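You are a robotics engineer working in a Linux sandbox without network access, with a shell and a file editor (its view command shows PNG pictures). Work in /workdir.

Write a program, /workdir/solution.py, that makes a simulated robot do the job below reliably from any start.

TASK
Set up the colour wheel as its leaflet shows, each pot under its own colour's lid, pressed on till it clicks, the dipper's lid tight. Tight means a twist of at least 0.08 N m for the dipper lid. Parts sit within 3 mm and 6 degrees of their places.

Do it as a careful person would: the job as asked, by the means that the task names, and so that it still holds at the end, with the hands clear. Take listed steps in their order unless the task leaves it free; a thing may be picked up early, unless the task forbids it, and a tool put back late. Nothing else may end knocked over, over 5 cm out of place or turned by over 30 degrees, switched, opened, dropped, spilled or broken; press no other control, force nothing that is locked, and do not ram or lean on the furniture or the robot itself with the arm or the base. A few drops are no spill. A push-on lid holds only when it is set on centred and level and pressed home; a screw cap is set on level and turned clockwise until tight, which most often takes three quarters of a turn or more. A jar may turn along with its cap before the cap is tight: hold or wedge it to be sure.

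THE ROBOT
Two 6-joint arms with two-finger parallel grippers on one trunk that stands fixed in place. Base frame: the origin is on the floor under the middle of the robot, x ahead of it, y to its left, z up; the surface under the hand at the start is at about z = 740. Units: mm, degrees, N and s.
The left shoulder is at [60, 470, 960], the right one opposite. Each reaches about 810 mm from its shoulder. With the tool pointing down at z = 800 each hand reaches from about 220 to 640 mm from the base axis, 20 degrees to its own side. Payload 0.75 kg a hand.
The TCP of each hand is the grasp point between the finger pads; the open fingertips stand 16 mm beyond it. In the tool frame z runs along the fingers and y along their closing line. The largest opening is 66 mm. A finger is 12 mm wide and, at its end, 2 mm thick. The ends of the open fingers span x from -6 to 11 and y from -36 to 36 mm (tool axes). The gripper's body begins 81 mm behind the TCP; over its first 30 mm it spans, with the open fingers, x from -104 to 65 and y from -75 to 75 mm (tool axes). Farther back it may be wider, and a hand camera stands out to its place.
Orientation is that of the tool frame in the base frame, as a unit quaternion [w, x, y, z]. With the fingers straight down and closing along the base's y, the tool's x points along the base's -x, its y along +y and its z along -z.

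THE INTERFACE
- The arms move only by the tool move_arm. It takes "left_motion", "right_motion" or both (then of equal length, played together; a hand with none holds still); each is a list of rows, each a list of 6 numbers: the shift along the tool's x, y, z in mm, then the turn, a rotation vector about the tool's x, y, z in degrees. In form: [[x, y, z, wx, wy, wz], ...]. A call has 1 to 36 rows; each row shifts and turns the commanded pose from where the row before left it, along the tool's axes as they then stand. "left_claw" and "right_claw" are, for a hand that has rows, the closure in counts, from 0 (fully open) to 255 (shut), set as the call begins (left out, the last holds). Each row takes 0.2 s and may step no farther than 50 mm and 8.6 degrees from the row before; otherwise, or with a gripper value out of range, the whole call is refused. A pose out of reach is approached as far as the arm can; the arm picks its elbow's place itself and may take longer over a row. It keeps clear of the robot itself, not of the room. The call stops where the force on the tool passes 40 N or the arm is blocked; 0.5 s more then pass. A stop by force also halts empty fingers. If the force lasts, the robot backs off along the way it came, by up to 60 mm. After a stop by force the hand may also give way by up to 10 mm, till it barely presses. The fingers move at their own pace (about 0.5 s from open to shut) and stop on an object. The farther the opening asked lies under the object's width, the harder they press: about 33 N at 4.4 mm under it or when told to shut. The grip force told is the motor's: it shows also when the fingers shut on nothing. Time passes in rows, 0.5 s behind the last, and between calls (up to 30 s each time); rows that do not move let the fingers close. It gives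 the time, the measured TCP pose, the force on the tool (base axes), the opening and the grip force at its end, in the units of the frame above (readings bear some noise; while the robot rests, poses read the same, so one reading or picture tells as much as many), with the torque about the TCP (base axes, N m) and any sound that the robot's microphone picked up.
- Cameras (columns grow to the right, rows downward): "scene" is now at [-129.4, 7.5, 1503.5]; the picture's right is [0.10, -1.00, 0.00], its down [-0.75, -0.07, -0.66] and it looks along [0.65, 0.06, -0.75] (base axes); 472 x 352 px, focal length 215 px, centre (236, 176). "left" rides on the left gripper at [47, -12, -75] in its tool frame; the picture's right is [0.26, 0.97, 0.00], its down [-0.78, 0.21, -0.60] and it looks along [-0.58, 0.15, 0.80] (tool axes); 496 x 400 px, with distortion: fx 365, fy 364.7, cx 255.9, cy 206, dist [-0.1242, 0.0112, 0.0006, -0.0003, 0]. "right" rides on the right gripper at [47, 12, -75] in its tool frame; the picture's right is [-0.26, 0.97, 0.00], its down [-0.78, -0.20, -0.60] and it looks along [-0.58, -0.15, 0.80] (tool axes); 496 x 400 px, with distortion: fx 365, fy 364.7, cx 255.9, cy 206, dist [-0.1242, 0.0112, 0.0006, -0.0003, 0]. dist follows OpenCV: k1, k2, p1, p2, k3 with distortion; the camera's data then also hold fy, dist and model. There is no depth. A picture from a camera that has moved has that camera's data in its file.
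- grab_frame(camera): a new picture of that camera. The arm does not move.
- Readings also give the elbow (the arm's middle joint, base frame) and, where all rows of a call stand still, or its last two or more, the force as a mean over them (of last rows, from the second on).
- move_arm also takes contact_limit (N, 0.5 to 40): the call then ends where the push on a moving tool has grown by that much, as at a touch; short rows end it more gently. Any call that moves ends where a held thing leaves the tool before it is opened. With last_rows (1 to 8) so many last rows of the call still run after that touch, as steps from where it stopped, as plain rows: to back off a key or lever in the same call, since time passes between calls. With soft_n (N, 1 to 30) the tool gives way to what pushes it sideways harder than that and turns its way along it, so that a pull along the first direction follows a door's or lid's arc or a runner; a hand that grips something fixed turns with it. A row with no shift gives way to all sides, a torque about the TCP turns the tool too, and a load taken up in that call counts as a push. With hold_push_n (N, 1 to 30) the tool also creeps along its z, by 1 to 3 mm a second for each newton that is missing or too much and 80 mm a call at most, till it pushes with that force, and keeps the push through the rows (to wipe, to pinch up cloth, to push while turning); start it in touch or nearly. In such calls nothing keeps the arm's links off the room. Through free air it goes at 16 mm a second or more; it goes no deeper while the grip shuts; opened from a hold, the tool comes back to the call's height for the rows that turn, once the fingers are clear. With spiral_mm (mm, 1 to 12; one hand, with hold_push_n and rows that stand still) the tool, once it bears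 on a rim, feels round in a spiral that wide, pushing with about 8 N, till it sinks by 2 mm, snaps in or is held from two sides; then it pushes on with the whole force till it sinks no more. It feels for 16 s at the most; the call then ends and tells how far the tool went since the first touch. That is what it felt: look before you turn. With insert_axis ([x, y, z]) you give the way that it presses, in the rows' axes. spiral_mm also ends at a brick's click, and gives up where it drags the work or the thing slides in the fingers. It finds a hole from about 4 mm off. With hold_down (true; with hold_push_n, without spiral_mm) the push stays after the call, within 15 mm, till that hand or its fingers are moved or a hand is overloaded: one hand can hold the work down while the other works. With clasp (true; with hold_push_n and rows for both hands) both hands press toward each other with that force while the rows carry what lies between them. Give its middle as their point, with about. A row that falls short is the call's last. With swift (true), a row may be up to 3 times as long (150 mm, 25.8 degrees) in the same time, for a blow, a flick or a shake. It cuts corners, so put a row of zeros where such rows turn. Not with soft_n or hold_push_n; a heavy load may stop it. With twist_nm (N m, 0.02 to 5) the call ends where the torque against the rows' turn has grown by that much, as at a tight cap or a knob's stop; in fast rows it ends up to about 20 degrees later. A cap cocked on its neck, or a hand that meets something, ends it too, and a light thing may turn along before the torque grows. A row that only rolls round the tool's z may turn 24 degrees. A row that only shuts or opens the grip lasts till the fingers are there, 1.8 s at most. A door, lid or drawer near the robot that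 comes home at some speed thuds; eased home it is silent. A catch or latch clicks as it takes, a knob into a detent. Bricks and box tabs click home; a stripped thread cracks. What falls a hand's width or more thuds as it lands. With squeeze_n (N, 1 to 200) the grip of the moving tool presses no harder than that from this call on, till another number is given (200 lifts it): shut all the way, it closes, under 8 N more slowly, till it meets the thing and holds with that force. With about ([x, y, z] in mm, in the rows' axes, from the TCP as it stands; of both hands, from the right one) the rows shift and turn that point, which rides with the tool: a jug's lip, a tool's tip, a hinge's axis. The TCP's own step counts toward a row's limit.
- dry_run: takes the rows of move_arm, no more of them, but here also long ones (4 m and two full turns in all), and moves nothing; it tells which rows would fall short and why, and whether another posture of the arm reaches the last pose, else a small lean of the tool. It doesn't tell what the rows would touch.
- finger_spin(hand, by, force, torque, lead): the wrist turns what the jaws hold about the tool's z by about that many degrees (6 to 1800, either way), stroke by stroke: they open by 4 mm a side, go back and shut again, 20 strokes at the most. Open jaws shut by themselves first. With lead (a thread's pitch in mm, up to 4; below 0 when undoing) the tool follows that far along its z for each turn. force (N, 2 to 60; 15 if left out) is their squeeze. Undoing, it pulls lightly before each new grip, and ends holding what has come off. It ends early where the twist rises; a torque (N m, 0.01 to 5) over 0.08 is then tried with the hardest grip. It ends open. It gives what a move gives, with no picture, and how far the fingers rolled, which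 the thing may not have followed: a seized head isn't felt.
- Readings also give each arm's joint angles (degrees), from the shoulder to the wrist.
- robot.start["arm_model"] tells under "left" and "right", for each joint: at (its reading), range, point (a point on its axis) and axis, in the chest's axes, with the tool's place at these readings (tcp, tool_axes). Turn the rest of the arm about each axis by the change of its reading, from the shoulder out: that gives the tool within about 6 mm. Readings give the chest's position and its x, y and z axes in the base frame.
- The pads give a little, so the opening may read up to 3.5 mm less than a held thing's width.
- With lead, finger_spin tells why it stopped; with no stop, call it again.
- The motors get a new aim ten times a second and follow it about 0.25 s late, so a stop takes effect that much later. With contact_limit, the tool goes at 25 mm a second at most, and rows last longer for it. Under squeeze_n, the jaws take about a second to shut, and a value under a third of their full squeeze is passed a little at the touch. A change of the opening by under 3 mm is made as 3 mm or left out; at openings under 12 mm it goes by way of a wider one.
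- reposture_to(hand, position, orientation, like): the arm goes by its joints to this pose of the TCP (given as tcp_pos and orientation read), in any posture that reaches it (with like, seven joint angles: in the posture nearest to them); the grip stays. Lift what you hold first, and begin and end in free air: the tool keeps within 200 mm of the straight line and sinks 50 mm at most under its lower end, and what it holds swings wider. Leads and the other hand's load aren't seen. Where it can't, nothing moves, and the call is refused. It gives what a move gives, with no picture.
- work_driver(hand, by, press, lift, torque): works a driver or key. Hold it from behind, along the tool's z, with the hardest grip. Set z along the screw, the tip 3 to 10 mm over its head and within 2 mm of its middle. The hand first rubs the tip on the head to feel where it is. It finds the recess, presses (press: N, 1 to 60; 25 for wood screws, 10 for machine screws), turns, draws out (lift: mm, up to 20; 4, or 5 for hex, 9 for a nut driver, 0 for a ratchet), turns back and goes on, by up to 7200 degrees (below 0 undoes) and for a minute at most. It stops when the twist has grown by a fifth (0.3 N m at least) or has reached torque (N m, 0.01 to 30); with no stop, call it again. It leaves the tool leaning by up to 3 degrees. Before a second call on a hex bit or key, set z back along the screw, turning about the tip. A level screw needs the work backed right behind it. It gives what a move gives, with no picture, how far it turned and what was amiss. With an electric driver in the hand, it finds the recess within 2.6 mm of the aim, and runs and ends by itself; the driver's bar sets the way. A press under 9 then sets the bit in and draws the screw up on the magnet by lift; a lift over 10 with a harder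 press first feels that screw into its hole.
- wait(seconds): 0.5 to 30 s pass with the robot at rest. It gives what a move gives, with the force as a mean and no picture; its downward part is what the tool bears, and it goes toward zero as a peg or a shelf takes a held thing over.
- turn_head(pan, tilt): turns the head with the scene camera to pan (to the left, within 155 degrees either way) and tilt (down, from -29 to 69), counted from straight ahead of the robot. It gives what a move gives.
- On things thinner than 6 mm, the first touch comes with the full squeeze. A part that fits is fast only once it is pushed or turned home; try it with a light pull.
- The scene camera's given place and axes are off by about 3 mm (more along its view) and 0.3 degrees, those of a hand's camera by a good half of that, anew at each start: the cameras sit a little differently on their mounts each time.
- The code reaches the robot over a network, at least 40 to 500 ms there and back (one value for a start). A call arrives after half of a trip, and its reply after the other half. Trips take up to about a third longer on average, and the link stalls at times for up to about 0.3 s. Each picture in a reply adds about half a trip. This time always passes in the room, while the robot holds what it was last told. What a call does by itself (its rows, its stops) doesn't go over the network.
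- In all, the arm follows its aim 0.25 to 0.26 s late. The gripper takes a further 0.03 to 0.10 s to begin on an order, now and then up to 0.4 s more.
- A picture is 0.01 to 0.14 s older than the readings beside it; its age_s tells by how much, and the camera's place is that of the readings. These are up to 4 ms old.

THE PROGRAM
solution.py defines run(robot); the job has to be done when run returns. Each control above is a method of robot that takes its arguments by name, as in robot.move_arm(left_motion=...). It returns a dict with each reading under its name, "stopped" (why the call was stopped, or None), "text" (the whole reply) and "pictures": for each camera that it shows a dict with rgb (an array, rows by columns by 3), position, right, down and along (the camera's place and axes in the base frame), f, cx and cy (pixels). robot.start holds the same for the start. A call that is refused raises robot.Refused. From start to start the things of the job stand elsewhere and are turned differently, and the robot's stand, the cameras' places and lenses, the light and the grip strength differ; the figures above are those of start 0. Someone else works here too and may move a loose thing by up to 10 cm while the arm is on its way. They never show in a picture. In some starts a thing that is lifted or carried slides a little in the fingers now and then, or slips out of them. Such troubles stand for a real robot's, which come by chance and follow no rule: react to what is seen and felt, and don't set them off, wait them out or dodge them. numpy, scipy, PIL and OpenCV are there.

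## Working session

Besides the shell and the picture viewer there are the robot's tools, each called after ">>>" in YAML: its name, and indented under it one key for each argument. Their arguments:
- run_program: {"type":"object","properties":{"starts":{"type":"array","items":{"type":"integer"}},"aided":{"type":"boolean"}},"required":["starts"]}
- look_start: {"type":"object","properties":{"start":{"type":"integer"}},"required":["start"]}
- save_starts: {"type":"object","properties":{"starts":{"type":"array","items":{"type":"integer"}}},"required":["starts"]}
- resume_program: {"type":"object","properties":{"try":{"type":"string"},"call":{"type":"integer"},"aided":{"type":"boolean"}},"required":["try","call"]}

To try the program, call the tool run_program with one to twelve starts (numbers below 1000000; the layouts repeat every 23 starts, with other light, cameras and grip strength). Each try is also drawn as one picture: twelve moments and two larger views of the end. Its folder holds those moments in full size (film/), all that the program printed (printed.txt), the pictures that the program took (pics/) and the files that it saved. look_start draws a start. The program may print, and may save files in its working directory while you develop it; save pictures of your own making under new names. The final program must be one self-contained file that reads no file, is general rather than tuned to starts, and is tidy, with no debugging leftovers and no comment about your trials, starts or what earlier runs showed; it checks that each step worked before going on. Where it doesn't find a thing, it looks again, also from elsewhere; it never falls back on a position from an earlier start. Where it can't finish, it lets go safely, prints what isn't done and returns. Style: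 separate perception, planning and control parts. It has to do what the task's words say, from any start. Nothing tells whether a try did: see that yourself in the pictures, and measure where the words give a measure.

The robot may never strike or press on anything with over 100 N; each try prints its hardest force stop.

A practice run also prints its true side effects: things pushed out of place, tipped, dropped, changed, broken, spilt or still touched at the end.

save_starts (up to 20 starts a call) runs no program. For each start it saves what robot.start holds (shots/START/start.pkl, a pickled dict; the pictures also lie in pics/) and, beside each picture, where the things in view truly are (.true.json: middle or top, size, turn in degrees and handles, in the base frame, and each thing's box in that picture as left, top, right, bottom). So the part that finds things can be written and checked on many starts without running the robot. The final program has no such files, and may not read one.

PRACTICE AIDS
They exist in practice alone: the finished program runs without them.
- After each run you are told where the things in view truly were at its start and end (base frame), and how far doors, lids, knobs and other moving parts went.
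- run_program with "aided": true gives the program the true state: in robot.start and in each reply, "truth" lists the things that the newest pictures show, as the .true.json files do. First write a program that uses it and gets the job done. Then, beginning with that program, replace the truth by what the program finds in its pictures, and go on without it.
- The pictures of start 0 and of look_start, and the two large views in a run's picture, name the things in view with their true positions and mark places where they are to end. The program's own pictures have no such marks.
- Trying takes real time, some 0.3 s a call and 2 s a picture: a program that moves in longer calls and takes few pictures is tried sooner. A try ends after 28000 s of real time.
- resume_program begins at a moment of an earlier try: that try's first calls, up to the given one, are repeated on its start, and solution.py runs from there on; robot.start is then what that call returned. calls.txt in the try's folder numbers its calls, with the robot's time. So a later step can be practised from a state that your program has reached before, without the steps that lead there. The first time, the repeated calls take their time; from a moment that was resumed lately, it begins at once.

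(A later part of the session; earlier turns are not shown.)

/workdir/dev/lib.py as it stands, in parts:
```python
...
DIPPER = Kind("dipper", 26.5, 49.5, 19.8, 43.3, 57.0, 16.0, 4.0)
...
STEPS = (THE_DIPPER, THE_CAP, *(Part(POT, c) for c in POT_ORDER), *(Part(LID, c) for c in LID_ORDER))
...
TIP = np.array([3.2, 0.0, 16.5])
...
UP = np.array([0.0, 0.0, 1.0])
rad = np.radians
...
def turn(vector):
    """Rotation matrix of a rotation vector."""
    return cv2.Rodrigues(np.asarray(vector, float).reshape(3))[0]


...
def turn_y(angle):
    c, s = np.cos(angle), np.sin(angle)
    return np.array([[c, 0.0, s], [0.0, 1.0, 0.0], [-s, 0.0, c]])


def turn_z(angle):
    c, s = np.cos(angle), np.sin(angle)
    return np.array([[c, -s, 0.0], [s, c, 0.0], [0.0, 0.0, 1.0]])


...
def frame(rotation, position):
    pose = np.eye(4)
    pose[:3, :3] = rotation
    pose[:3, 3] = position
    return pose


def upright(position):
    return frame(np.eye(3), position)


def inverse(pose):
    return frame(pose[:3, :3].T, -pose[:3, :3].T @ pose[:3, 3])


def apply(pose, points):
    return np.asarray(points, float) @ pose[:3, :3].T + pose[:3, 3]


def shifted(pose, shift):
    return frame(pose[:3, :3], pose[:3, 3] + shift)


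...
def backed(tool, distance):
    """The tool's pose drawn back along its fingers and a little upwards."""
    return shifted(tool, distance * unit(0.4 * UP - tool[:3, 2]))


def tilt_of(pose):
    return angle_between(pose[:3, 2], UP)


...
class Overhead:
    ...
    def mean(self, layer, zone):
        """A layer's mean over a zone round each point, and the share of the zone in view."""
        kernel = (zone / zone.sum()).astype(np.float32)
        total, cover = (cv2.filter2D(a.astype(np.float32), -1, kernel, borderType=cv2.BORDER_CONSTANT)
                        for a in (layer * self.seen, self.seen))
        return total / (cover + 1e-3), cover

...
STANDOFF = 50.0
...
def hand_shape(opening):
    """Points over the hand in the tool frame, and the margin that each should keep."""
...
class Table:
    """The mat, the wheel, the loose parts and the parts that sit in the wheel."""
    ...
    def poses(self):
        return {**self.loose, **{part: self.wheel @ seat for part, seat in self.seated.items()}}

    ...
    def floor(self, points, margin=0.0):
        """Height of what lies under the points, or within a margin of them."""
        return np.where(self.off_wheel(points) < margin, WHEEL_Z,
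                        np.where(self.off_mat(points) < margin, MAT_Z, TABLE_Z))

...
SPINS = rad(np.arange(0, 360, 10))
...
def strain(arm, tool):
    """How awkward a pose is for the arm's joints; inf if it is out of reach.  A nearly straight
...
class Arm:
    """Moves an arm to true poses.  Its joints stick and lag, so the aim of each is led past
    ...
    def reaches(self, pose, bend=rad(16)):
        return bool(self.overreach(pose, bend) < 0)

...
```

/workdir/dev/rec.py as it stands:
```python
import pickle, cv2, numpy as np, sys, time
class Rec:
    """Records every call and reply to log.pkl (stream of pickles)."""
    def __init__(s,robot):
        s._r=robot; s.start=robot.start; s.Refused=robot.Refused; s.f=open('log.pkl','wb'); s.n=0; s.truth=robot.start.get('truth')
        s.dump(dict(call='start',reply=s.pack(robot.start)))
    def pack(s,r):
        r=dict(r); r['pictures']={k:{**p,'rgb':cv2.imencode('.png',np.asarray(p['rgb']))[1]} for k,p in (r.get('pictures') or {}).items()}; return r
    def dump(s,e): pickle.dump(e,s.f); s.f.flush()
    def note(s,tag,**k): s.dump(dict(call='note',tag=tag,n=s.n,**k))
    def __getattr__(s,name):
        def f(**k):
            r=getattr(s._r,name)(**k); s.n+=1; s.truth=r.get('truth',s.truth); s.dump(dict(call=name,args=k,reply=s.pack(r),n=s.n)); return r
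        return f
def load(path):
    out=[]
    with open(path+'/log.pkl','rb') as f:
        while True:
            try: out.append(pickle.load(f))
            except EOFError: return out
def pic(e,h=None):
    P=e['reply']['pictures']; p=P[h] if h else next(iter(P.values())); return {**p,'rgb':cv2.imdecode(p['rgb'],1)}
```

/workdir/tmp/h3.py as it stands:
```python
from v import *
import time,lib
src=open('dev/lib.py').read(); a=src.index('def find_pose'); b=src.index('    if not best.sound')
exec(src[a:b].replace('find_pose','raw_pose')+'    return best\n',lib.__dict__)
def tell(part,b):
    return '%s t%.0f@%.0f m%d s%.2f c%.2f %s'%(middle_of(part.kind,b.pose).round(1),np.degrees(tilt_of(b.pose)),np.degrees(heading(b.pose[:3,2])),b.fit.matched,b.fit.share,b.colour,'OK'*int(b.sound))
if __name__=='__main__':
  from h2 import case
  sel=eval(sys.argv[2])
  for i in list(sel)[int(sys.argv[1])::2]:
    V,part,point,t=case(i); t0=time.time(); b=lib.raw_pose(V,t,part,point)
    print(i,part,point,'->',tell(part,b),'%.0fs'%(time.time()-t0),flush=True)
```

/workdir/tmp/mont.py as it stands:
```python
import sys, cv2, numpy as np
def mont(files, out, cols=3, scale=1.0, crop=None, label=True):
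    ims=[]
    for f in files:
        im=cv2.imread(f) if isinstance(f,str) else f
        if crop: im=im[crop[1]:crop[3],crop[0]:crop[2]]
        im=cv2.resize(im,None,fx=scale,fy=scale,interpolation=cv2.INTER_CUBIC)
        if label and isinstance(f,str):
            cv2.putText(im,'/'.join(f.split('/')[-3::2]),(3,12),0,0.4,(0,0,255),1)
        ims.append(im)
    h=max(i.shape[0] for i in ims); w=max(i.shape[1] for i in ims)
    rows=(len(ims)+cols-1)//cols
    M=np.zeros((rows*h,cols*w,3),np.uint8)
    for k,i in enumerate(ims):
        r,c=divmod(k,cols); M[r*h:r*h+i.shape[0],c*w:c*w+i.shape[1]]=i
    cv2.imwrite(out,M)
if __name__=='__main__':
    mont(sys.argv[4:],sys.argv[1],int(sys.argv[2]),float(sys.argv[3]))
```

```bash
cd /workdir; cat src/g_work.py; cat tmp/r1.py; cat dev/x_drop2.py
```

```text
# ======================================================================================
# The job: setting up the wheel
# ======================================================================================

ATTEMPTS = 12
LAID_DOUBT, SEATED_DOUBT = doubt_of(3, 3, 4, 0.01), doubt_of(3, 0.5, 1.5, 0.01)
RESTING_DROPS = (0.5, 3.0)
MOST_TURN = rad(36)
# A load that meets the far edge of its seat jams there, while the near edge leads it in; so it is aimed
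# a little short, and feels its way back first.  Steps are away from the shoulder, sideways and up.
SEATING_AIM = np.array([-0.9, 0.0, 0.0])
FEELING_STEPS = np.array([[-1.5, 0, 0], [-1, 1.5, 0], [-1, -1.5, 0], [-2.5, 0, 0], [0.8, 1.5, 0], [0.8, -1.5, 0]])
PRESS_FORCES = (10.0, 17.0, 24.0, 30.0)
SCREW_PUSH, SCREW_SQUEEZE, SCREW_TWIST = 5.0, 22.0, 0.2


class Job(Scout):
    """Carries the parts to the wheel in the leaflet's order and fastens them."""

    def __init__(self, robot):
        super().__init__(robot)
        self.done = []

    def perform(self):
        self.find_table()
        self.calibrate_both()
        self.survey()
        self.fetch_wheel()
        for part in STEPS * 3:
            if shut_in(self.arms, self.table, part):
                self.carry(part, direct=False)
        for part in STEPS:
            self.install(part)

    def install(self, part):
        for _ in range(ATTEMPTS):
            self.fetch_wheel()
            arm = self.carry(part)
            if arm and self.inspect(arm, part) and self.fasten(arm, part):
                self.done.append(part)
                return
        raise Stuck(f"the {part} would not go into its place")

    def fetch_wheel(self):
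        """Draws the wheel nearer if some of its wells are out of reach, after clearing its way."""
        for _ in range(6):
            if seats_in_reach(self.arms, self.table.wheel, rad(36)) or not (drag := plan_drag(self.arms, self.table)):
                return
            if drag.blockers:
                self.carry(drag.blockers[0], direct=False)
            else:
                self.drag_wheel(drag.arm, drag.tool, drag.shift)
                self.find_wheel(drag.arm)

    def drag_wheel(self, arm, tool, shift):
        """Sets the shut fingers into a well and draws the wheel along, making up for what the arm lags."""
        table, wheel = self.table, self.table.wheel
        if not (self.travel(arm, backed(tool, STANDOFF), 0.0) and self.update_wheel(arm, arm.view(), wheel)):
            return
        tool = table.wheel @ inverse(wheel) @ tool
        arm.move(shifted(tool, 25 * UP), shifted(tool, 12 * UP), speed=60.0)
        arm.settle(shifted(tool, 12 * UP), TIP, level=2.0)
        lag = np.zeros(3)
        for goal in (shifted(tool, share * shift) for share in (0.0, 0.5, 0.8, 1.0, 1.0)):
            if not arm.move(shifted(goal, lag), speed=25.0, learn=False):
                break
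            lag = np.clip(lag + 0.8 * (goal[:3, 3] - arm.pose[:3, 3]) * [1, 1, 0], -30, 30)
        table.wheel = shifted(table.wheel, (arm.pose[:3, 3] - tool[:3, 3]) * [1, 1, 0] - WELL_SLACK * unit(shift))
        arm.move(shifted(arm.pose, -5 * unit(shift)), shifted(arm.pose, 30 * UP - 8 * unit(shift)), speed=40.0)

    def carry(self, part, direct=True):
        """Makes one move with a loose part.  Gives the arm if that has left it in its seat."""
        table = self.table
        self.locate(part)
        move = plan_move(self.arms, table, part, direct)
        if move.arm is None:
            if direct:
                self.make_room(part)
            return None
        try:
            if self.pick(move.arm, part, move.grasp):
                if move.goal is None and self.seat(move.arm):
                    return move.arm
                self.set_down(move.arm, move.goal)
        except Slipped:
            middle = middle_of(part.kind, move.arm.pose @ move.arm.held)
            table.loose[part] = upright(np.r_[middle[:2], table.floor(middle) + part.kind.height])
            move.arm.load = None
            self.unsure.add(part)
        return None

    def make_room(self, part):
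        other = blocker_of(self.arms, self.table, part)
        if other is None:
            raise Stuck(f"no hand can take the {part} to its place")
        self.carry(other, direct=False)

    def pick(self, arm, part, grasp):
        """Takes hold of a loose part.  False if it is not where it was, or not in the grip."""
        table, kind, tool = self.table, part.kind, self.table.loose[part] @ grasp
        if not self.travel(arm, backed(tool, STANDOFF), opening_for(table, part, tool)):
            return False
        view, examined = arm.view(), part in self.unsure and tilt_of(table.loose[part]) > TIPPED
        self.unsure.add(part)
        view = view.without(table.hiding(part, middle_of(kind, table.loose[part]), view.eye))
        if (pose := recognise(view, part, table.loose[part])) is not None:
            table.loose[part], tool = pose, pose @ grasp
        elif not examined:
            return False
        if not arm.move(backed(tool, 15), tool, speed=60.0):
            return False
        if np.linalg.norm(arm.settle(tool, TIP, level=1.2, tries=3)) < 7:
            arm.grip(0.0)
        if abs(arm.opening - kind.width) > 3:
            self.let_go(arm, kind)
            return False
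        self.unsure.remove(part)
        arm.heard = ""
        arm.load, arm.held = part, inverse(arm.pose) @ table.loose.pop(part)
        arm.held[1, 3] = 0.0
        return True

    def let_go(self, arm, kind):
        arm.load = None
        arm.relax()
        arm.grip(kind.opening)
        arm.move(backed(arm.pose, STANDOFF), speed=70.0)

    def hover(self, arm, tool):
        """Brings the load above its place of release and sees how it sits in the fingers.  Gives the view."""
        for _ in range(3):
            if self.travel(arm, hovering(tool)):
                break
        return self.view_load(arm)

    def view_load(self, arm):
        view = arm.view()
        if (seen := recognise_held(view, arm.load, arm.pose, arm.pose @ arm.held)) is not None:
            arm.held = inverse(arm.pose) @ seen
        return view

    def lower(self, arm, tool, entry=None):
        """Lowers the load straight down.  If it enters something `entry` mm above the end, the aim is
        set right just before and just after that.  Gives how far short of the end it stays."""
        foot = apply(arm.held, -arm.load.kind.height * UP)
        above = shifted(tool, ((entry or 4.0) + 2.5) * UP)
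        arm.move(shifted(tool, (HOVER - 5) * UP), above, speed=60.0)
        arm.settle(above, foot, level=0.9 if entry else 2.0)
        if entry:
            inside = shifted(tool, (entry - 1.5) * UP)
            arm.move(inside, speed=20.0, learn=False)
            arm.settle(inside, foot, level=0.6, height=2.5, tries=3, learn=False)
        arm.move(tool, speed=20.0, learn=False)
        return arm.pose[2, 3] - tool[2, 3]

    def set_down(self, arm, goal=None):
        """Stands the load on the given spot or on another free one; failing that, lays it down as it is."""
        table, part = self.table, arm.load
        for spot in [goal] * (goal is not None) + table.free_spots(part):
            if (tool := plan_release(arm, table, spot, RESTING_DROPS)) is None:
                continue
            self.hover(arm, tool)
            if (tool := plan_release(arm, table, spot, RESTING_DROPS, MOST_TURN)) is not None:
                self.lower(arm, tool)
                break
        else:
            if (tool := plan_riddance(arm, table)) is None or not self.travel(arm, tool):
                raise Stuck(f"there is no place to put the {part} down")
            spot = levelled(arm.pose @ arm.held, MAT_Z + part.kind.height)
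        if tilt_of(arm.pose @ arm.held) > rad(10):
            self.unsure.add(part)
        table.loose[part] = frame(spot[:3, :3], np.r_[(arm.pose @ arm.held)[:2, 3], spot[2, 3]])
        self.let_go(arm, part.kind)

    def seat(self, arm):
        """Lays the load into its seat and lets go of it.  False if it is still in the hand."""
        table, part, base = self.table, arm.load, base_of(arm.load)
        depth = part.kind.height - {LID: LID_LAID, CAP: CAP_LAID}[part.kind] if base else WELL_DEPTH
        drops = (-1.0,) if base else (1.0, 3.5, MOST_DROP)
        wheel_sure = False
        for _ in range(4):
            if (tool := plan_release(arm, table, table.seat(part), drops)) is None:
                break
            if not self.check_seat(arm, self.hover(arm, tool)) and not wheel_sure:
                self.find_wheel(arm)
                wheel_sure = True
                continue
            seat, wheel_sure = table.seat(part), False
            if (tool := plan_release(arm, table, seat, drops, MOST_TURN)) is None:
                continue
            if self.insert(arm, tool, depth - ((tool @ arm.held)[2, 3] - seat[2, 3])):
                table.seated[part] = inverse(table.wheel) @ seat
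                self.let_go(arm, part.kind)
                return True
        return False

    def insert(self, arm, tool, way_in):
        """Lowers the load into its seat.  True if it is upright and far enough in to slide home when let go."""
        kind, height = arm.load.kind, (tool @ arm.held)[2, 3]
        if kind is CAP:
            self.lower(arm, tool, way_in)
            self.wiggle(arm, tool, np.vstack([ring(2.0, 6)[0], ring(2.0, 6)[0][:1]]))
            return True
        tool = shifted(tool, arm.bearing() @ SEATING_AIM)
        caught = 0.6 * way_in if kind is LID else way_in - 1.2
        if self.lower(arm, tool, way_in) < (caught if kind is DIPPER else 0.6 * way_in):
            return True
        self.wiggle(arm, tool, FEELING_STEPS @ arm.bearing().T)
        self.view_load(arm)
        pose = arm.pose @ arm.held
        return pose[2, 3] - height < caught and tilt_of(pose) < rad(4.5)

    def check_seat(self, arm, view):
        """Brings the wheel, and the part that a lid is to close, up to date from a close view."""
        table, base = self.table, base_of(arm.load)
        found = self.update_wheel(arm, view, table.wheel, (12, 6, 3, 2))
        view = view.without([apply(arm.pose, points) for points in arm.load_shape()])
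        if base and (seen := recognise(view, base, table.wheel @ table.seated[base], SEATED_DOUBT)) is not None:
            table.seated[base] = inverse(table.wheel) @ seen
            return True
        return found

    def wiggle(self, arm, tool, steps):
        """Feels for the way in, bearing down lightly, with a load that has landed on an edge."""
        start = arm.pose[2, 3]
        lightly = shifted(tool, max(0.0, start - 5.5 - tool[2, 3]) * UP)
        for step in steps:
            arm.follow([arm.chain.solve(shifted(lightly, step))], learn=False)
            if arm.pose[2, 3] < start - 2.5:
                break
        arm.move(tool, speed=20.0, learn=False)

    def inspect(self, arm, part):
        """Whether a part that has just been let go sits well in its seat; if not, it counts as loose.
        Where the first look leaves a doubt, as it does with the shiny dipper, the wheel and the part
        are sought afresh."""
        table, view, post = self.table, arm.view(), arm.pose
        self.update_wheel(arm, view, table.wheel)
        seat = table.seat(part)
        pose = recognise(view, part, seat, LAID_DOUBT)
        if pose is not None and sits(pose, seat) and part is not THE_DIPPER:
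            guess = frame(seat[:3, :3], np.r_[pose[:2, 3], seat[2, 3]])
            pose = fit_part(view, part.kind, guess, 2.0, SEATED_DOUBT).pose
        else:
            self.find_wheel(arm)
            self.unseat(part, table.seat(part) if pose is None else pose)
            self.locate(part)
            if not (sits(table.loose[part], table.seat(part)) and self.travel(arm, post)):
                return False
            pose = levelled(table.loose.pop(part), seat[2, 3])
        table.seated[part] = inverse(table.wheel) @ pose
        return True

    def unseat(self, part, pose):
        del self.table.seated[part]
        self.table.loose[part] = pose

    def fasten(self, arm, part):
        fast = self.press(arm, part) if part.kind is LID else self.screw() if part.kind is CAP else True
        if not fast:
            self.unseat(part, self.table.wheel @ self.table.seated[part])
        return fast

    def press(self, arm, part):
        """Presses on a lid's middle with the shut fingers' lower corner till it snaps."""
        top, rotation = (self.table.wheel @ self.table.seated[part])[:3, 3], arm.pose[:3, :3]
        corner = TIP + np.clip(-25 * rotation[2, 0], -5, 5) * np.array([1.0, 0.0, 0.0])
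        tool = frame(rotation, top - rotation @ corner)
        if "snap" not in arm.heard:
            arm.grip(0.0)
            arm.move(shifted(tool, 12 * UP), shifted(tool, 3 * UP), speed=50.0)
            arm.settle(shifted(tool, 3 * UP), corner)
            arm.move(shifted(tool, -2 * UP), speed=15.0, learn=False)
            angles = arm.angles
            for force in PRESS_FORCES:
                ramp = [arm.pushing(angles, corner, force - less) for less in (4, 2, 0)]
                if not arm.send(ramp) or "snap" in arm.heard:
                    break
            arm.move(shifted(arm.pose, 12 * UP), backed(tool, STANDOFF - 8), speed=60.0, learn=False)
        return "snap" in arm.heard

    def screw(self):
        """Turns the dipper's lid clockwise, stroke by stroke, till it resists and sits low and level."""
        table = self.table
        for _ in range(5):
            cap = table.wheel @ table.seated[THE_CAP]
            arm, tools = plan_strokes(self.arms, table, cap)
            if arm is None or not self.travel(arm, backed(tools[0], STANDOFF)):
                return False
            arm.move(backed(tools[0], 15), speed=60.0)
            tight = any(self.stroke(arm, [shifted(tool, -0.7 * count * UP) for tool in tools]) for count in range(3))
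            arm.move(backed(arm.pose, STANDOFF), speed=70.0)
            view = arm.view()
            self.update_wheel(arm, view, table.wheel)
            cap = recognise(view, THE_CAP, cap, doubt_of(2, 3, 3, 0.01))
            if cap is None or tilt_of(cap) > rad(5):
                return False
            table.seated[THE_CAP] = inverse(table.wheel) @ cap
            if tight and table.seated[THE_CAP][2, 3] < DIPPER.height - WELL_DEPTH + CAP_HOME + 1.8:
                return True
        return False

    def stroke(self, arm, tools):
        """Goes back round the lid with open jaws, grips it and turns it.  True if it resists."""
        nearest = int(np.argmin([np.linalg.norm(step_between(arm.pose, tool)[3:]) for tool in tools]))
        arm.move(*tools[nearest::-3], tools[0], speed=150.0)
        arm.settle(tools[0], TIP, level=1.2, height=1.0, tries=3)
        arm.grip(0.0, SCREW_SQUEEZE)
        path = [arm.chain.solve(tool) for tool in tools]
        commands = [arm.pushing(angles, TIP, SCREW_PUSH, np.sign(angles - before) * [1, 0, 0, 1, 0, 1])
                    for before, angles in zip(path, path[1:])]
        arm.send(commands, twist_nm=SCREW_TWIST)
        tight = "torque grew" in str(arm.reply["stopped"]) and abs(arm.opening - CAP.width) < 3
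        arm.relax()
        arm.grip(FULL_OPENING)
        return tight

    def finish(self):
        """Puts down whatever a hand still holds, and takes the hands out of the way."""
        for arm in self.arms:
            if arm.load:
                with suppress(Stuck, Slipped):
                    self.set_down(arm)
                arm.load = None
            self.park(arm)


def run(robot):
    job = Job(robot)
    try:
        job.perform()
    except (Stuck, robot.Refused) as trouble:
        print(f"Stopped: {trouble}.")
        print("Not done:", ", ".join(str(part) for part in STEPS if part not in job.done))
    finally:
        job.finish()
from st import *
import pickle
CASES=[('043_start0',810,'blue',[526.4,97.8,779.7],0.7,16),('043_start1',735,'teal',[547,19.7,780],1.6,26),('043_start1',1172,'orange',[510.4,-39,785.1],91.2,-130),
('043_start2',730,'teal',[607.4,17.5,762.4],132.8,158),('043_start3',1210,'pink',[493.4,-65.1,785.9],89.8,94),('043_start3',1490,'yellow',[615.1,-65.9,764.4],129.7,158),
('043_start5',845,'pink',[500.7,-27.4,768.7],174.8,48),('042_start166',509,'green',[632.6,26.5,768.5],35,3),('043_start2',1275,'yellow',[589.4,20.6,774.8],158.6,-11)]
out=[]
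for run,n,c,top,tilt,hd in CASES:
    job=state(run,n); t=job.table; part=Part(LID,c)
    t.loose[part]=t.settled(LID,stance(np.array(top),turn_z(rad(hd))@turn_y(rad(tilt))@UP))
    for a in job.arms: a.robot=None; a.reply=None
    out.append((run,[{k:v for k,v in a.__dict__.items()} for a in job.arms],t.mat,t.wheel,{STEPS.index(k):v for k,v in t.loose.items()},{STEPS.index(k):v for k,v in t.seated.items()},STEPS.index(part)))
    print(run,t.wheel[:3,3],[str(p) for p in t.seated if p.kind is LID],apply(inverse(t.wheel),middle_of(LID,t.loose[part])))
pickle.dump(out,open('tmp/rescue.pkl','wb'))

import random
DROP = [None]
_send = Arm.send
JOB = [None]
def _dropping_send(self, commands, rest=0, opening=None, **options):
    if self.load and DROP[0] is not None:
        for k, command in enumerate(commands):
            at = self.chain.pose(self.read_chain.solve(command)) @ self.held
            if JOB[0].table.off_wheel(at[:3, 3]) > 15: continue
            DROP[0] -= 1
            if DROP[0] >= 0: continue
            DROP[0] = None
            load, self.load = self.load, None
            if k: _send(self, commands[:k])
            at = self.pose[:3, 3]
            _send(self, commands[k:k + 2], opening=load.kind.opening)
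            log('note DROP', str(load), at, *truth_of(load))
            self.load = load
            raise Slipped()
    return _send(self, commands, rest, opening, **options)
Arm.send = _dropping_send
_install = Job.install
_look_round = Scout.look_round
LIMIT = [1e9]
def _limited_look_round(self, *a):
    if self.robot.n > LIMIT[0]: raise Stuck('too long')
    return _look_round(self, *a)
Scout.look_round = _limited_look_round
def _trying_install(self, part):
    JOB[0] = self; LIMIT[0] = self.robot.n + 260
    DROP[0] = random.randrange(0, 10) if random.random() < {LID: 1.0, POT: 0.0, CAP: 0.0, DIPPER: 0.0}[part.kind] else None
    if base_of(part) and base_of(part) not in self.done: return
    try: _install(self, part)
    except Stuck as e:
        print('stuck', part, e); log('note STUCK', e, *truth_of(part))
        if part is THE_DIPPER: raise
Job.install = _trying_install
```

```bash
cd /workdir; cat tmp/c0.txt | cut -c1-170; cat tmp/k3.py; cat tmp/st.py | head -60
```

```text
0 t0 119 dipper T0 w-101 e2 [507.7  59.9 781. ] t0@169 m204 s0.76 c1.00 OK
2 t0 456 green lid neg w-34 e-1 [555.8 107.9 791.6] t1@12 m144 s1.00 c0.99 OK
4 t0 476 green lid neg w97 e-1 [693.4 130.9 790.6] t42@11 m96 s0.38 c0.86 
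6 t0 492 green lid neg w64 e-1 [666.8  14.8 788.8] t41@-1 m96 s0.38 c0.98 
8 t0 504 green lid neg w160 e-1 [510.7 323.  774.5] t61@4 m11 s0.05 c0.95 
10 t0 524 green lid neg w13 e-1 [430.4 -25.5 774.4] t127@-142 m76 s0.37 c0.79 
12 t0 540 green lid neg w102 e-1 [701.  122.4 799.2] t48@-43 m59 s0.43 c0.93 
14 t0 559 green lid neg w42 e-1 [531.2 -81.4 768.6] t172@-160 m158 s0.49 c0.40 
16 t0 585 green lid neg w94 e-1 [658.  -64.3 788. ] t143@176 m83 s0.34 c0.96 
18 t0 603 green lid neg w322 e-1 [668.5 452.3 781.9] t112@-90 m62 s0.25 c0.86 
20 t0 628 green lid neg w232 e-1 [ 693.5 -217.   766.2] t43@-9 m55 s0.30 c0.96 
22 t0 650 green lid neg w84 e-1 [677.2 134.5 798.3] t136@-156 m73 s0.29 c0.73 
24 t0 674 green lid neg w192 e-1 [384.4 327.9 793.5] t76@-1 m52 s0.26 c0.96 
26 t0 708 teal lid neg w-34 e-1 [504.8 128.6 789.6] t13@-10 m88 s0.61 c0.91 
28 t0 789 blue lid neg w-32 e74 [457.  108.3 788.9] t10@3 m84 s0.58 c0.87 
30 t0 803 blue lid T2 w-59 e3 [526.3  97.8 774.7] t1@16 m120 s0.98 c0.99 OK
32 t0 867 pink lid T41 w10 e3 [425.7 -17.  766.4] t41@-135 m144 s1.00 c0.99 OK
from h3 import *
import pickle,os
C=pickle.load(open(os.environ.get('SET','tmp/kset.pkl'),'rb'))
def prep(c):
    s=c['state']; t=Table(s['mat'],s['wheel']); t.loose={STEPS[k]:v for k,v in s['loose'].items()}; t.seated={STEPS[k]:v for k,v in s['seated'].items()}
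    views=[]
    for p,e in c['shots']:
        v=View(pic(p),e['camera']); v.hide_fingers(e['tool'],e['opening']); views.append(v)
    return t,STEPS[c['k']],views
def pickcase(run,n): return [c for c in C if c['run'].endswith(run) and c['n']>=n][0]
if __name__=='__main__':
  rows=[]
  for run,n in (('start0',444),('start3',942),('start1',670),('start0',1100),('start10',950)):
    cs=[c for c in C if c['run'].endswith(run) and c['n']>=n][:1]
    for c in cs:
        t,part,views=prep(c); b=lib.raw_pose(views,t,part,c['at']); print(run,c['n'],part,c['at'],c['c'],tell(part,b))
        rows.append(np.hstack([crop(v,c['at'],100,1.6,label='%s %d'%(run,c['n'])) for v in views[:3]]))
  cv2.imwrite('tmp/o.png',np.vstack(rows[:2]))
from v import *
def state(run,call):
    L=load('runs/'+run); st=dict(L[0]['reply']); st['pictures']={k:pic(L[0],k) for k in st['pictures']}
    class P: start=st
    job=Job(P); S=[e for e in L if e['call']=='note' and e['tag']=='state' and e['n']<=call][-1]['state']
    for a,sv in zip(job.arms,S['arms']):
        c=sv['chain']; a.chain=Chain(c['shoulder'],c['lengths'],c['zeros']); a.mount=sv['mount']; a.angles=sv['angles']
    t=job.table=Table(S['mat'],S['wheel']); t.loose={STEPS[k]:v for k,v in S['loose'].items()}; t.seated={STEPS[k]:v for k,v in S['seated'].items()}
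    return job
```

```bash
cd /workdir; cat tmp/v.py | head -40; cat > tmp/r2.py <<'EOF'
from v import *
import pickle,time
R=pickle.load(open('tmp/rescue.pkl','rb'))
def build(c):
    run,ad,mat,wheel,loose,seated,k=c
    arms=[]
    for d in ad:
        a=Arm.__new__(Arm); a.__dict__.update(d); a.load=None; arms.append(a)
    t=Table(mat,wheel); t.loose={STEPS[i]:v for i,v in loose.items()}; t.seated={STEPS[i]:v for i,v in seated.items()}
    return run,arms,t,STEPS[k]
def sroom(t,points,margins,part):
    r=(points[:,2]-t.floor(points)+1.0-margins).min()+ (0 if True else 0)
    r=np.inf
    dig=(points[:,2]+2-2*margins-t.floor(points)).min()
    for p,pose in t.poses().items():
        if p!=part and np.linalg.norm(pose[:2,3]-points[:,:2].mean(0))<220:
            local=(points-pose[:3,3])@pose[:3,:3]
            aside=np.hypot(local[:,0],local[:,1])-(21.7 if p.kind is DIPPER else p.kind.radius)
            beyond=np.maximum(local[:,2],-p.kind.height-local[:,2])
            d=np.hypot(np.maximum(aside,0),np.maximum(beyond,0))+np.minimum(np.maximum(aside,beyond),0)
            r=min(r,(d-margins).min())
    return r if dig>0 else -9
if __name__=='__main__':
  for c in R:
    run,arms,t,part=build(c); kind=part.kind; pose=t.loose[part]; t0=time.time()
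    mid=pose@upright(-kind.height/2*UP); res=[]
    for fam,width,bases in (('rim',kind.width,[turn_z(s) for s in SPINS]),('face',kind.height,[turn((s,0,0)) for s in (np.pi/2,-np.pi/2)])):
        pts,mg=hand_shape(width+6)
        for si,b in enumerate(bases):
            for lean in rad(np.arange(0,360,10)):
                rot=mid[:3,:3]@b@turn_y(lean)
                if rot[2,2]>-0.4: continue
                for dx in (0,-4,4,-7,7):
                  for dz in ((1.5,4) if fam=='rim' else (-8,-4,0)):
                    tool=frame(rot,mid[:3,3]-rot@(TIP+[dx,0,-dz]))
                    for arm in arms:
                        s=strain(arm,tool)
                        if not np.isfinite(s) or not arm.reaches(backed(tool,STANDOFF)): continue
                        P=np.vstack([apply(shifted(tool,-d*rot[:,2]),pts) for d in (0,15)])
                        res.append((sroom(t,P,np.r_[mg,mg],part),s,fam,arm.hand,si,np.degrees(lean).round(),dx,dz,np.degrees(np.arccos(-rot[2,2])).round()))
    print(run,part,'tilt %.0f'%np.degrees(tilt_of(pose)),apply(inverse(t.wheel),mid[:3,3]).round(),len(res),'%.0fs'%(time.time()-t0))
    for fam in ('rim','face'):
        for r in sorted([r for r in res if r[2]==fam and r[1]<25],key=lambda r:-min(r[0],6)+r[1]/10)[:3]: print('   ',np.round(r[:2],1),r[2:],flush=True)
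EOF
timeout 550 python3 tmp/r2.py
```

```text
import sys; sys.path.insert(0,'dev'); sys.path.insert(0,'tmp')
from lib import *
from rec import load,pic
from mont import mont
np.set_printoptions(precision=2,suppress=True,linewidth=220)
def shots(run):
    L=load(run); out=[]
    for p,e in zip(L,L[1:]):
        if e['call']=='note' and 'camera' in e and p['call']=='grab_frame':
            v=View(pic(p),e['camera']); v.tag=e['tag']; v.n=e['n']; v.note=e; v.truth=p['reply'].get('truth')
            if 'tool' in e: v.hide_fingers(e['tool'],e['opening']); v.tool=e['tool']
            out.append(v)
    return out
def crop(v,centre,half=70,scale=3,lines=(),label=None):
    c=np.round(v.project(np.array(centre,float)[None])[0]).astype(int)
    im=cv2.copyMakeBorder(v.image[...,::-1].astype(np.uint8),500,500,500,500,0)
    c=np.clip(c,-300,700)
    im=im[500+c[1]-half:500+c[1]+half,500+c[0]-half:500+c[0]+half]
    im=cv2.resize(im,None,fx=scale,fy=scale,interpolation=cv2.INTER_CUBIC)
    for pts in lines:
        for p in (v.project(pts)-c+half+0.5)*scale-0.5: cv2.circle(im,tuple(np.round(p*16).astype(int)),10,(0,0,255),-1,cv2.LINE_AA,4)
    if label: cv2.putText(im,label,(3,14),0,0.5,(0,0,255),1)
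    return im
def part_named(name):
    if name=='water dipper': return THE_DIPPER
    if name=='dipper lid': return THE_CAP
    w=name.split()
    if name.endswith('paint pot'): return Part(POT,w[0])
    if name.endswith('pot lid'): return Part(LID,w[0])
def true_pose(e):
    p=part_named(e['name']); t=rad(e['tilt']); ax=np.array([-np.sin(t),0,np.cos(t)])
    c=np.array(e['centre'],float)
    if t<0.05: return frame(turn_z(rad(e['yaw'])),[c[0],c[1],e['foot_top_z'][0]+p.kind.height])
    return stance(c+ax*p.kind.height/2,ax)
def layout(s):
    import json
    T={}
    for c in ('scene','left','right'):
        for e in json.load(open('shots/%d/pics/000_%s.true.json'%(s,c)))['things']: T[e['name']]=e
    w=T['colour wheel disc']
043_start0 blue lid tilt 0 [19. 38.  5.] 1846 2s
    [-1.6  4.5] ('rim', 'left', 23, np.float64(170.0), 7, 1.5, np.float64(10.0))
    [-2.7  1.6] ('rim', 'left', 24, np.float64(170.0), 7, 4, np.float64(10.0))
    [-2.5  3.6] ('rim', 'left', 5, np.float64(190.0), -7, 1.5, np.float64(10.0))
043_start1 teal lid tilt 0 [37. 11.  5.] 1339 1s
    [-4.   5.2] ('rim', 'left', 24, np.float64(140.0), -4, 1.5, np.float64(40.0))
    [-4.7  3.4] ('rim', 'right', 17, np.float64(220.0), 4, 1.5, np.float64(40.0))
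    [-5.1  3.7] ('rim', 'right', 17, np.float64(220.0), -7, 1.5, np.float64(40.0))
043_start1 orange lid tilt 90 [  5. -43.  16.] 1478 2s
    [0.5 6.6] ('rim', 'right', 13, np.float64(240.0), 7, 1.5, np.float64(56.0))
    [0.3 5. ] ('rim', 'right', 19, np.float64(230.0), 7, 1.5, np.float64(41.0))
    [-0.3  2.5] ('rim', 'right', 15, np.float64(250.0), 4, 1.5, np.float64(36.0))
    [-2.7  1.1] ('face', 'left', 1, np.float64(60.0), 7, -8, np.float64(30.0))
    [-3.1  1.2] ('face', 'left', 1, np.float64(60.0), 7, -4, np.float64(30.0))
    [-4.   0.9] ('face', 'left', 1, np.float64(60.0), 0, -8, np.float64(30.0))
043_start2 teal lid tilt 133 [102. -43.  -3.] 524 1s
    [4.3 8.8] ('rim', 'right', 13, np.float64(290.0), 0, 1.5, np.float64(48.0))
    [-4.9  7.5] ('rim', 'right', 14, np.float64(280.0), 7, 4, np.float64(48.0))
    [-5.4  6.3] ('rim', 'right', 14, np.float64(280.0), 7, 1.5, np.float64(48.0))
    [-9.  3.] ('face', 'left', 1, np.float64(90.0), -7, -8, np.float64(43.0))
    [-9.  3.] ('face', 'left', 1, np.float64(90.0), -4, -8, np.float64(43.0))
    [-9.  3.] ('face', 'left', 1, np.float64(90.0), 0, -8, np.float64(43.0))
043_start3 pink lid tilt 90 [-18. -29.  17.] 1840 2s
    [1.2 3.7] ('rim', 'right', 2, np.float64(50.0), 0, 1.5, np.float64(44.0))
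    [1.1 3.5] ('rim', 'right', 20, np.float64(300.0), 0, 1.5, np.float64(36.0))
    [1.1 3.2] ('rim', 'right', 2, np.float64(60.0), 0, 1.5, np.float64(36.0))
    [2.7 3.2] ('face', 'right', 1, np.float64(130.0), 0, -8, np.float64(40.0))
    [2.2 3.2] ('face', 'right', 0, np.float64(50.0), 0, -8, np.float64(40.0))
    [1.9 1.3] ('face', 'right', 0, np.float64(60.0), -4, -8, np.float64(30.0))
043_start3 yellow lid tilt 130 [107. -27.  -1.] 433 1s
    [6.7 1.4] ('rim', 'right', 15, np.float64(290.0), 0, 1.5, np.float64(32.0))
    [9.2 1.5] ('rim', 'right', 15, np.float64(290.0), 4, 1.5, np.float64(32.0))
    [7.3 1.6] ('rim', 'right', 15, np.float64(290.0), 4, 4, np.float64(32.0))
    [-8.9  3. ] ('face', 'right', 0, np.float64(70.0), 7, -8, np.float64(44.0))
    [-9.  3.] ('face', 'right', 0, np.float64(70.0), 4, -8, np.float64(44.0))
    [-9.  3.] ('face', 'right', 0, np.float64(70.0), 0, -8, np.float64(44.0))
043_start5 pink lid tilt 175 [-18. -35.   5.] 2430 2s
    [3.1 0.6] ('rim', 'right', 34, np.float64(350.0), 7, 1.5, np.float64(15.0))
    [0.9 0.6] ('rim', 'right', 34, np.float64(350.0), 7, 4, np.float64(15.0))
    [0.8 0.4] ('rim', 'right', 34, np.float64(340.0), 7, 1.5, np.float64(25.0))
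042_start166 green lid tilt 35 [113.  18.  -4.] 207 0s
    [3.  5.6] ('rim', 'left', 33, np.float64(110.0), 7, 1.5, np.float64(42.0))
    [3.  5.8] ('rim', 'left', 32, np.float64(110.0), 7, 1.5, np.float64(46.0))
    [2.4 7.1] ('rim', 'left', 32, np.float64(110.0), 7, 4, np.float64(46.0))
    [-9.   6.8] ('face', 'left', 0, np.float64(80.0), -7, -8, np.float64(56.0))
    [-9.   7.1] ('face', 'left', 0, np.float64(80.0), -4, -8, np.float64(56.0))
    [-9.   7.5] ('face', 'left', 0, np.float64(80.0), -7, -4, np.float64(56.0))
043_start2 yellow lid tilt 159 [ 78. -38.  10.] 1194 1s
    [-1.8  4.9] ('rim', 'left', 9, np.float64(340.0), -4, 1.5, np.float64(29.0))
    [-2.5  2.9] ('rim', 'left', 9, np.float64(330.0), 0, 1.5, np.float64(36.0))
    [-2.8  4.5] ('rim', 'left', 27, np.float64(20.0), 0, 1.5, np.float64(29.0))
```

```bash
cd /workdir; cat tmp/ed.py; grep -n "table.room\|\.room(" src/*.py; grep -n "let_go" src/*.py dev/hook.py; cat dev/hook.py | head -120
```

```text
def sub(path, old, new, count=1):
    s=open(path).read(); assert s.count(old)>=1, (path, old); open(path,'w').write(s.replace(old,new,count))
def between(path, start, end, new):
    s=open(path).read(); a=s.index(start); b=s.index(end,a) if end else len(s); open(path,'w').write(s[:a]+new+s[b:])
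src/d_plan.py:243:        if arm.reaches(tool, rad(22)) and table.room(apply(tool, points), margins) > 10:
src/d_plan.py:289:    return table.room(points, np.r_[margins, margins], (part, base_of(part)))
src/d_plan.py:468:                if table.room(apply(shifted(tool, 8 * UP), points), margins) > 4:
src/g_work.py:117:            self.let_go(arm, kind)
src/g_work.py:125:    def let_go(self, arm, kind):
src/g_work.py:175:        self.let_go(arm, part.kind)
src/g_work.py:195:                self.let_go(arm, part.kind)
dev/hook.py:59:for name in ('pick', 'hover', 'lower', 'inspect', 'stroke', 'find_wheel', 'locate', 'locate_foot', 'locate_closely', 'locate_lying_dipper', 'insert', 'check_seat', 'let_go'):


import sys, time, pickle, functools, traceback
sys.path.insert(0, '/workdir/dev')
from rec import Rec
np.set_printoptions(precision=1, suppress=True, linewidth=200)
TAG = ['']
ROBOT = [None]
TRACE = open('trace.txt', 'w', buffering=1)
DEPTH = [0]
def log(*a): print('%4d' % ROBOT[0].n, ' ' * DEPTH[0], *a, file=TRACE)
_view = Arm.view
def _logged_view(self, picture=None):
    v = _view(self, picture)
    self.robot.note(TAG[0] or sys._getframe(1).f_code.co_name, hand=self.hand, camera=v.pose, tool=self.pose, opening=self.opening)
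    return v
Arm.view = _logged_view

def part_named(name):
    if name == 'water dipper': return THE_DIPPER
    if name == 'dipper lid': return THE_CAP
    w = name.split()
    if name.endswith('paint pot'): return Part(POT, w[0])
    if name.endswith('pot lid'): return Part(LID, w[0])

def true_pose(e):
    p = part_named(e['name']); t = rad(e['tilt']); ax = np.array([-np.sin(t), 0, np.cos(t)])
    c = np.array(e['centre'], float)
    if t < 0.05: return frame(turn_z(rad(e['yaw'])), [c[0], c[1], e['foot_top_z'][0] + p.kind.height])
    return stance(c + ax * p.kind.height / 2, ax)

def show(x):
    if isinstance(x, Arm): return x.hand[0].upper()
    if isinstance(x, Part): return str(x)
    if isinstance(x, Kind): return x.name
    if isinstance(x, Move): return 'Move(%.1f %s lean %s goal %s)' % (x.cost, show(x.arm), x.arm and round(np.degrees(np.arccos(-x.grasp[2, 2])) * np.sign(x.grasp[2, 0] * -1)), show(x.goal))
    if isinstance(x, np.ndarray) and x.shape == (4, 4): return '%s<%.1f@%.0f' % (x[:3, 3], np.degrees(tilt_of(x)), np.degrees(heading(x[:3, 2])))
    if isinstance(x, (float, np.floating)): return '%.2f' % x
    if isinstance(x, tuple): return '(' + ' '.join(show(y) for y in x) + ')'
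    if isinstance(x, (View, Table, list, Scout)): return ''
    return str(x)

def truth_of(part):
    return [(e['centre'], e['tilt'], e['yaw']) for e in ROBOT[0].truth or [] if part_named(e['name']) == part]

def traced(f, enter=True):
    @functools.wraps(f)
    def g(*a, **k):
        head = f.__name__ + ' ' + ' '.join(filter(None, (show(x) for x in a)))
        if enter: log('>', head); DEPTH[0] += 1
        try: r = f(*a, **k)
        finally: DEPTH[0] -= enter
        log('<', f.__name__ if enter else head, '=', show(r), *(truth_of(a[1 + (f.__name__ == 'find_pose')]) if f.__name__ in ('recognise', 'find_pose') else ()))
        return r
    return g

for name in ('install', 'carry', 'make_room', 'seat', 'set_down', 'screw', 'press', 'survey', 'calibrate_both', 'drag_wheel', 'review', 'turn_over'):
    if hasattr(Job, name): setattr(Job, name, traced(getattr(Job, name)))
for name in ('pick', 'hover', 'lower', 'inspect', 'stroke', 'find_wheel', 'locate', 'locate_foot', 'locate_closely', 'locate_lying_dipper', 'insert', 'check_seat', 'let_go'):
    if hasattr(Job, name): setattr(Job, name, traced(getattr(Job, name), False))
recognise, orient_dipper, find_pose = traced(recognise, False), traced(orient_dipper, False), traced(find_pose, False)
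_traces_of = traces_of
def traces_of(view, table, part):
    r = _traces_of(view, table, part); log('traces', len(r), *truth_of(part)); return r
Arm.settle = traced(Arm.settle, False)
_held = recognise_held
def recognise_held(view, part, tool, guess):
    r = _held(view, part, tool, guess); log('< recognise', part, show(guess), '=', show(r), *truth_of(part)); return r
_wiggle = Job.wiggle
def _logged_wiggle(self, arm, tool, steps):
    _wiggle(self, arm, tool, steps); log('< wiggled = %.2f' % (arm.pose[2, 3] - tool[2, 3]))
Job.wiggle = _logged_wiggle
_plan_move = plan_move
def plan_move(arms, table, part, direct=True):
    m = _plan_move(arms, table, part, direct); log('plan', str(part), show(table.loose[part]), show(m)); return m
_take = Arm._take
def _logged_take(self, reply):
    _take(self, reply)
    if reply.get('stopped') or reply.get('heard'): log('!!', self.hand, reply.get('stopped'), reply.get('heard'), self.pose[:3, 3], reply[self.hand + '_force'], reply[self.hand + '_moment'], self.opening)
Arm._take = _logged_take
_slip = Slipped.__init__
def _logged_slip(self, *a):
    _slip(self, *a); log('SLIP')
Slipped.__init__ = _logged_slip
_update = Scout.update_wheel
def _logged_update(self, *a, **k):
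    old = self.table.wheel; ok = _update(self, *a, **k)
    log('wheel', ok, step_between(old, self.table.wheel)[:3], '%.1f' % np.degrees(step_between(old, self.table.wheel)[5])); return ok
Scout.update_wheel = _logged_update

def snapshot(job):
    state = {k: v for k, v in job.__dict__.items() if k not in ('robot', 'arms', 'out', 'table')}
    arms = [{k: (v.__dict__ if isinstance(v, Chain) else v) for k, v in a.__dict__.items() if k not in ('robot', 'reply', 'load')} for a in job.arms]
    t = job.table
    return dict(arms=arms, out=[a.hand for a in job.out], done=[STEPS.index(p) for p in job.done], mat=t.mat, wheel=t.wheel,
                loose={STEPS.index(p): v for p, v in t.loose.items()}, seated={STEPS.index(p): v for p, v in t.seated.items()})
_carry = Job.carry
def _saved_carry(self, part, *a, **k):
    self.robot.note('state', part=STEPS.index(part), state=snapshot(self)); return _carry(self, part, *a, **k)
Job.carry = _saved_carry

_run = run
def run(robot):
    ROBOT[0] = robot = Rec(robot)
    t0 = time.process_time()
    try: _run(robot)
    except Exception: log(traceback.format_exc()); print(traceback.format_exc()[-600:])
    print('calls', robot.n, 'cpu %.0f' % (time.process_time() - t0))

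_examine = Scout.examine
def _saved_examine(self, part, point, views):
    self.robot.note('examine', part=STEPS.index(part), point=point, count=len(views), truth=truth_of(part), state=snapshot(self)); return _examine(self, part, point, views)
Scout.examine = _saved_examine
```

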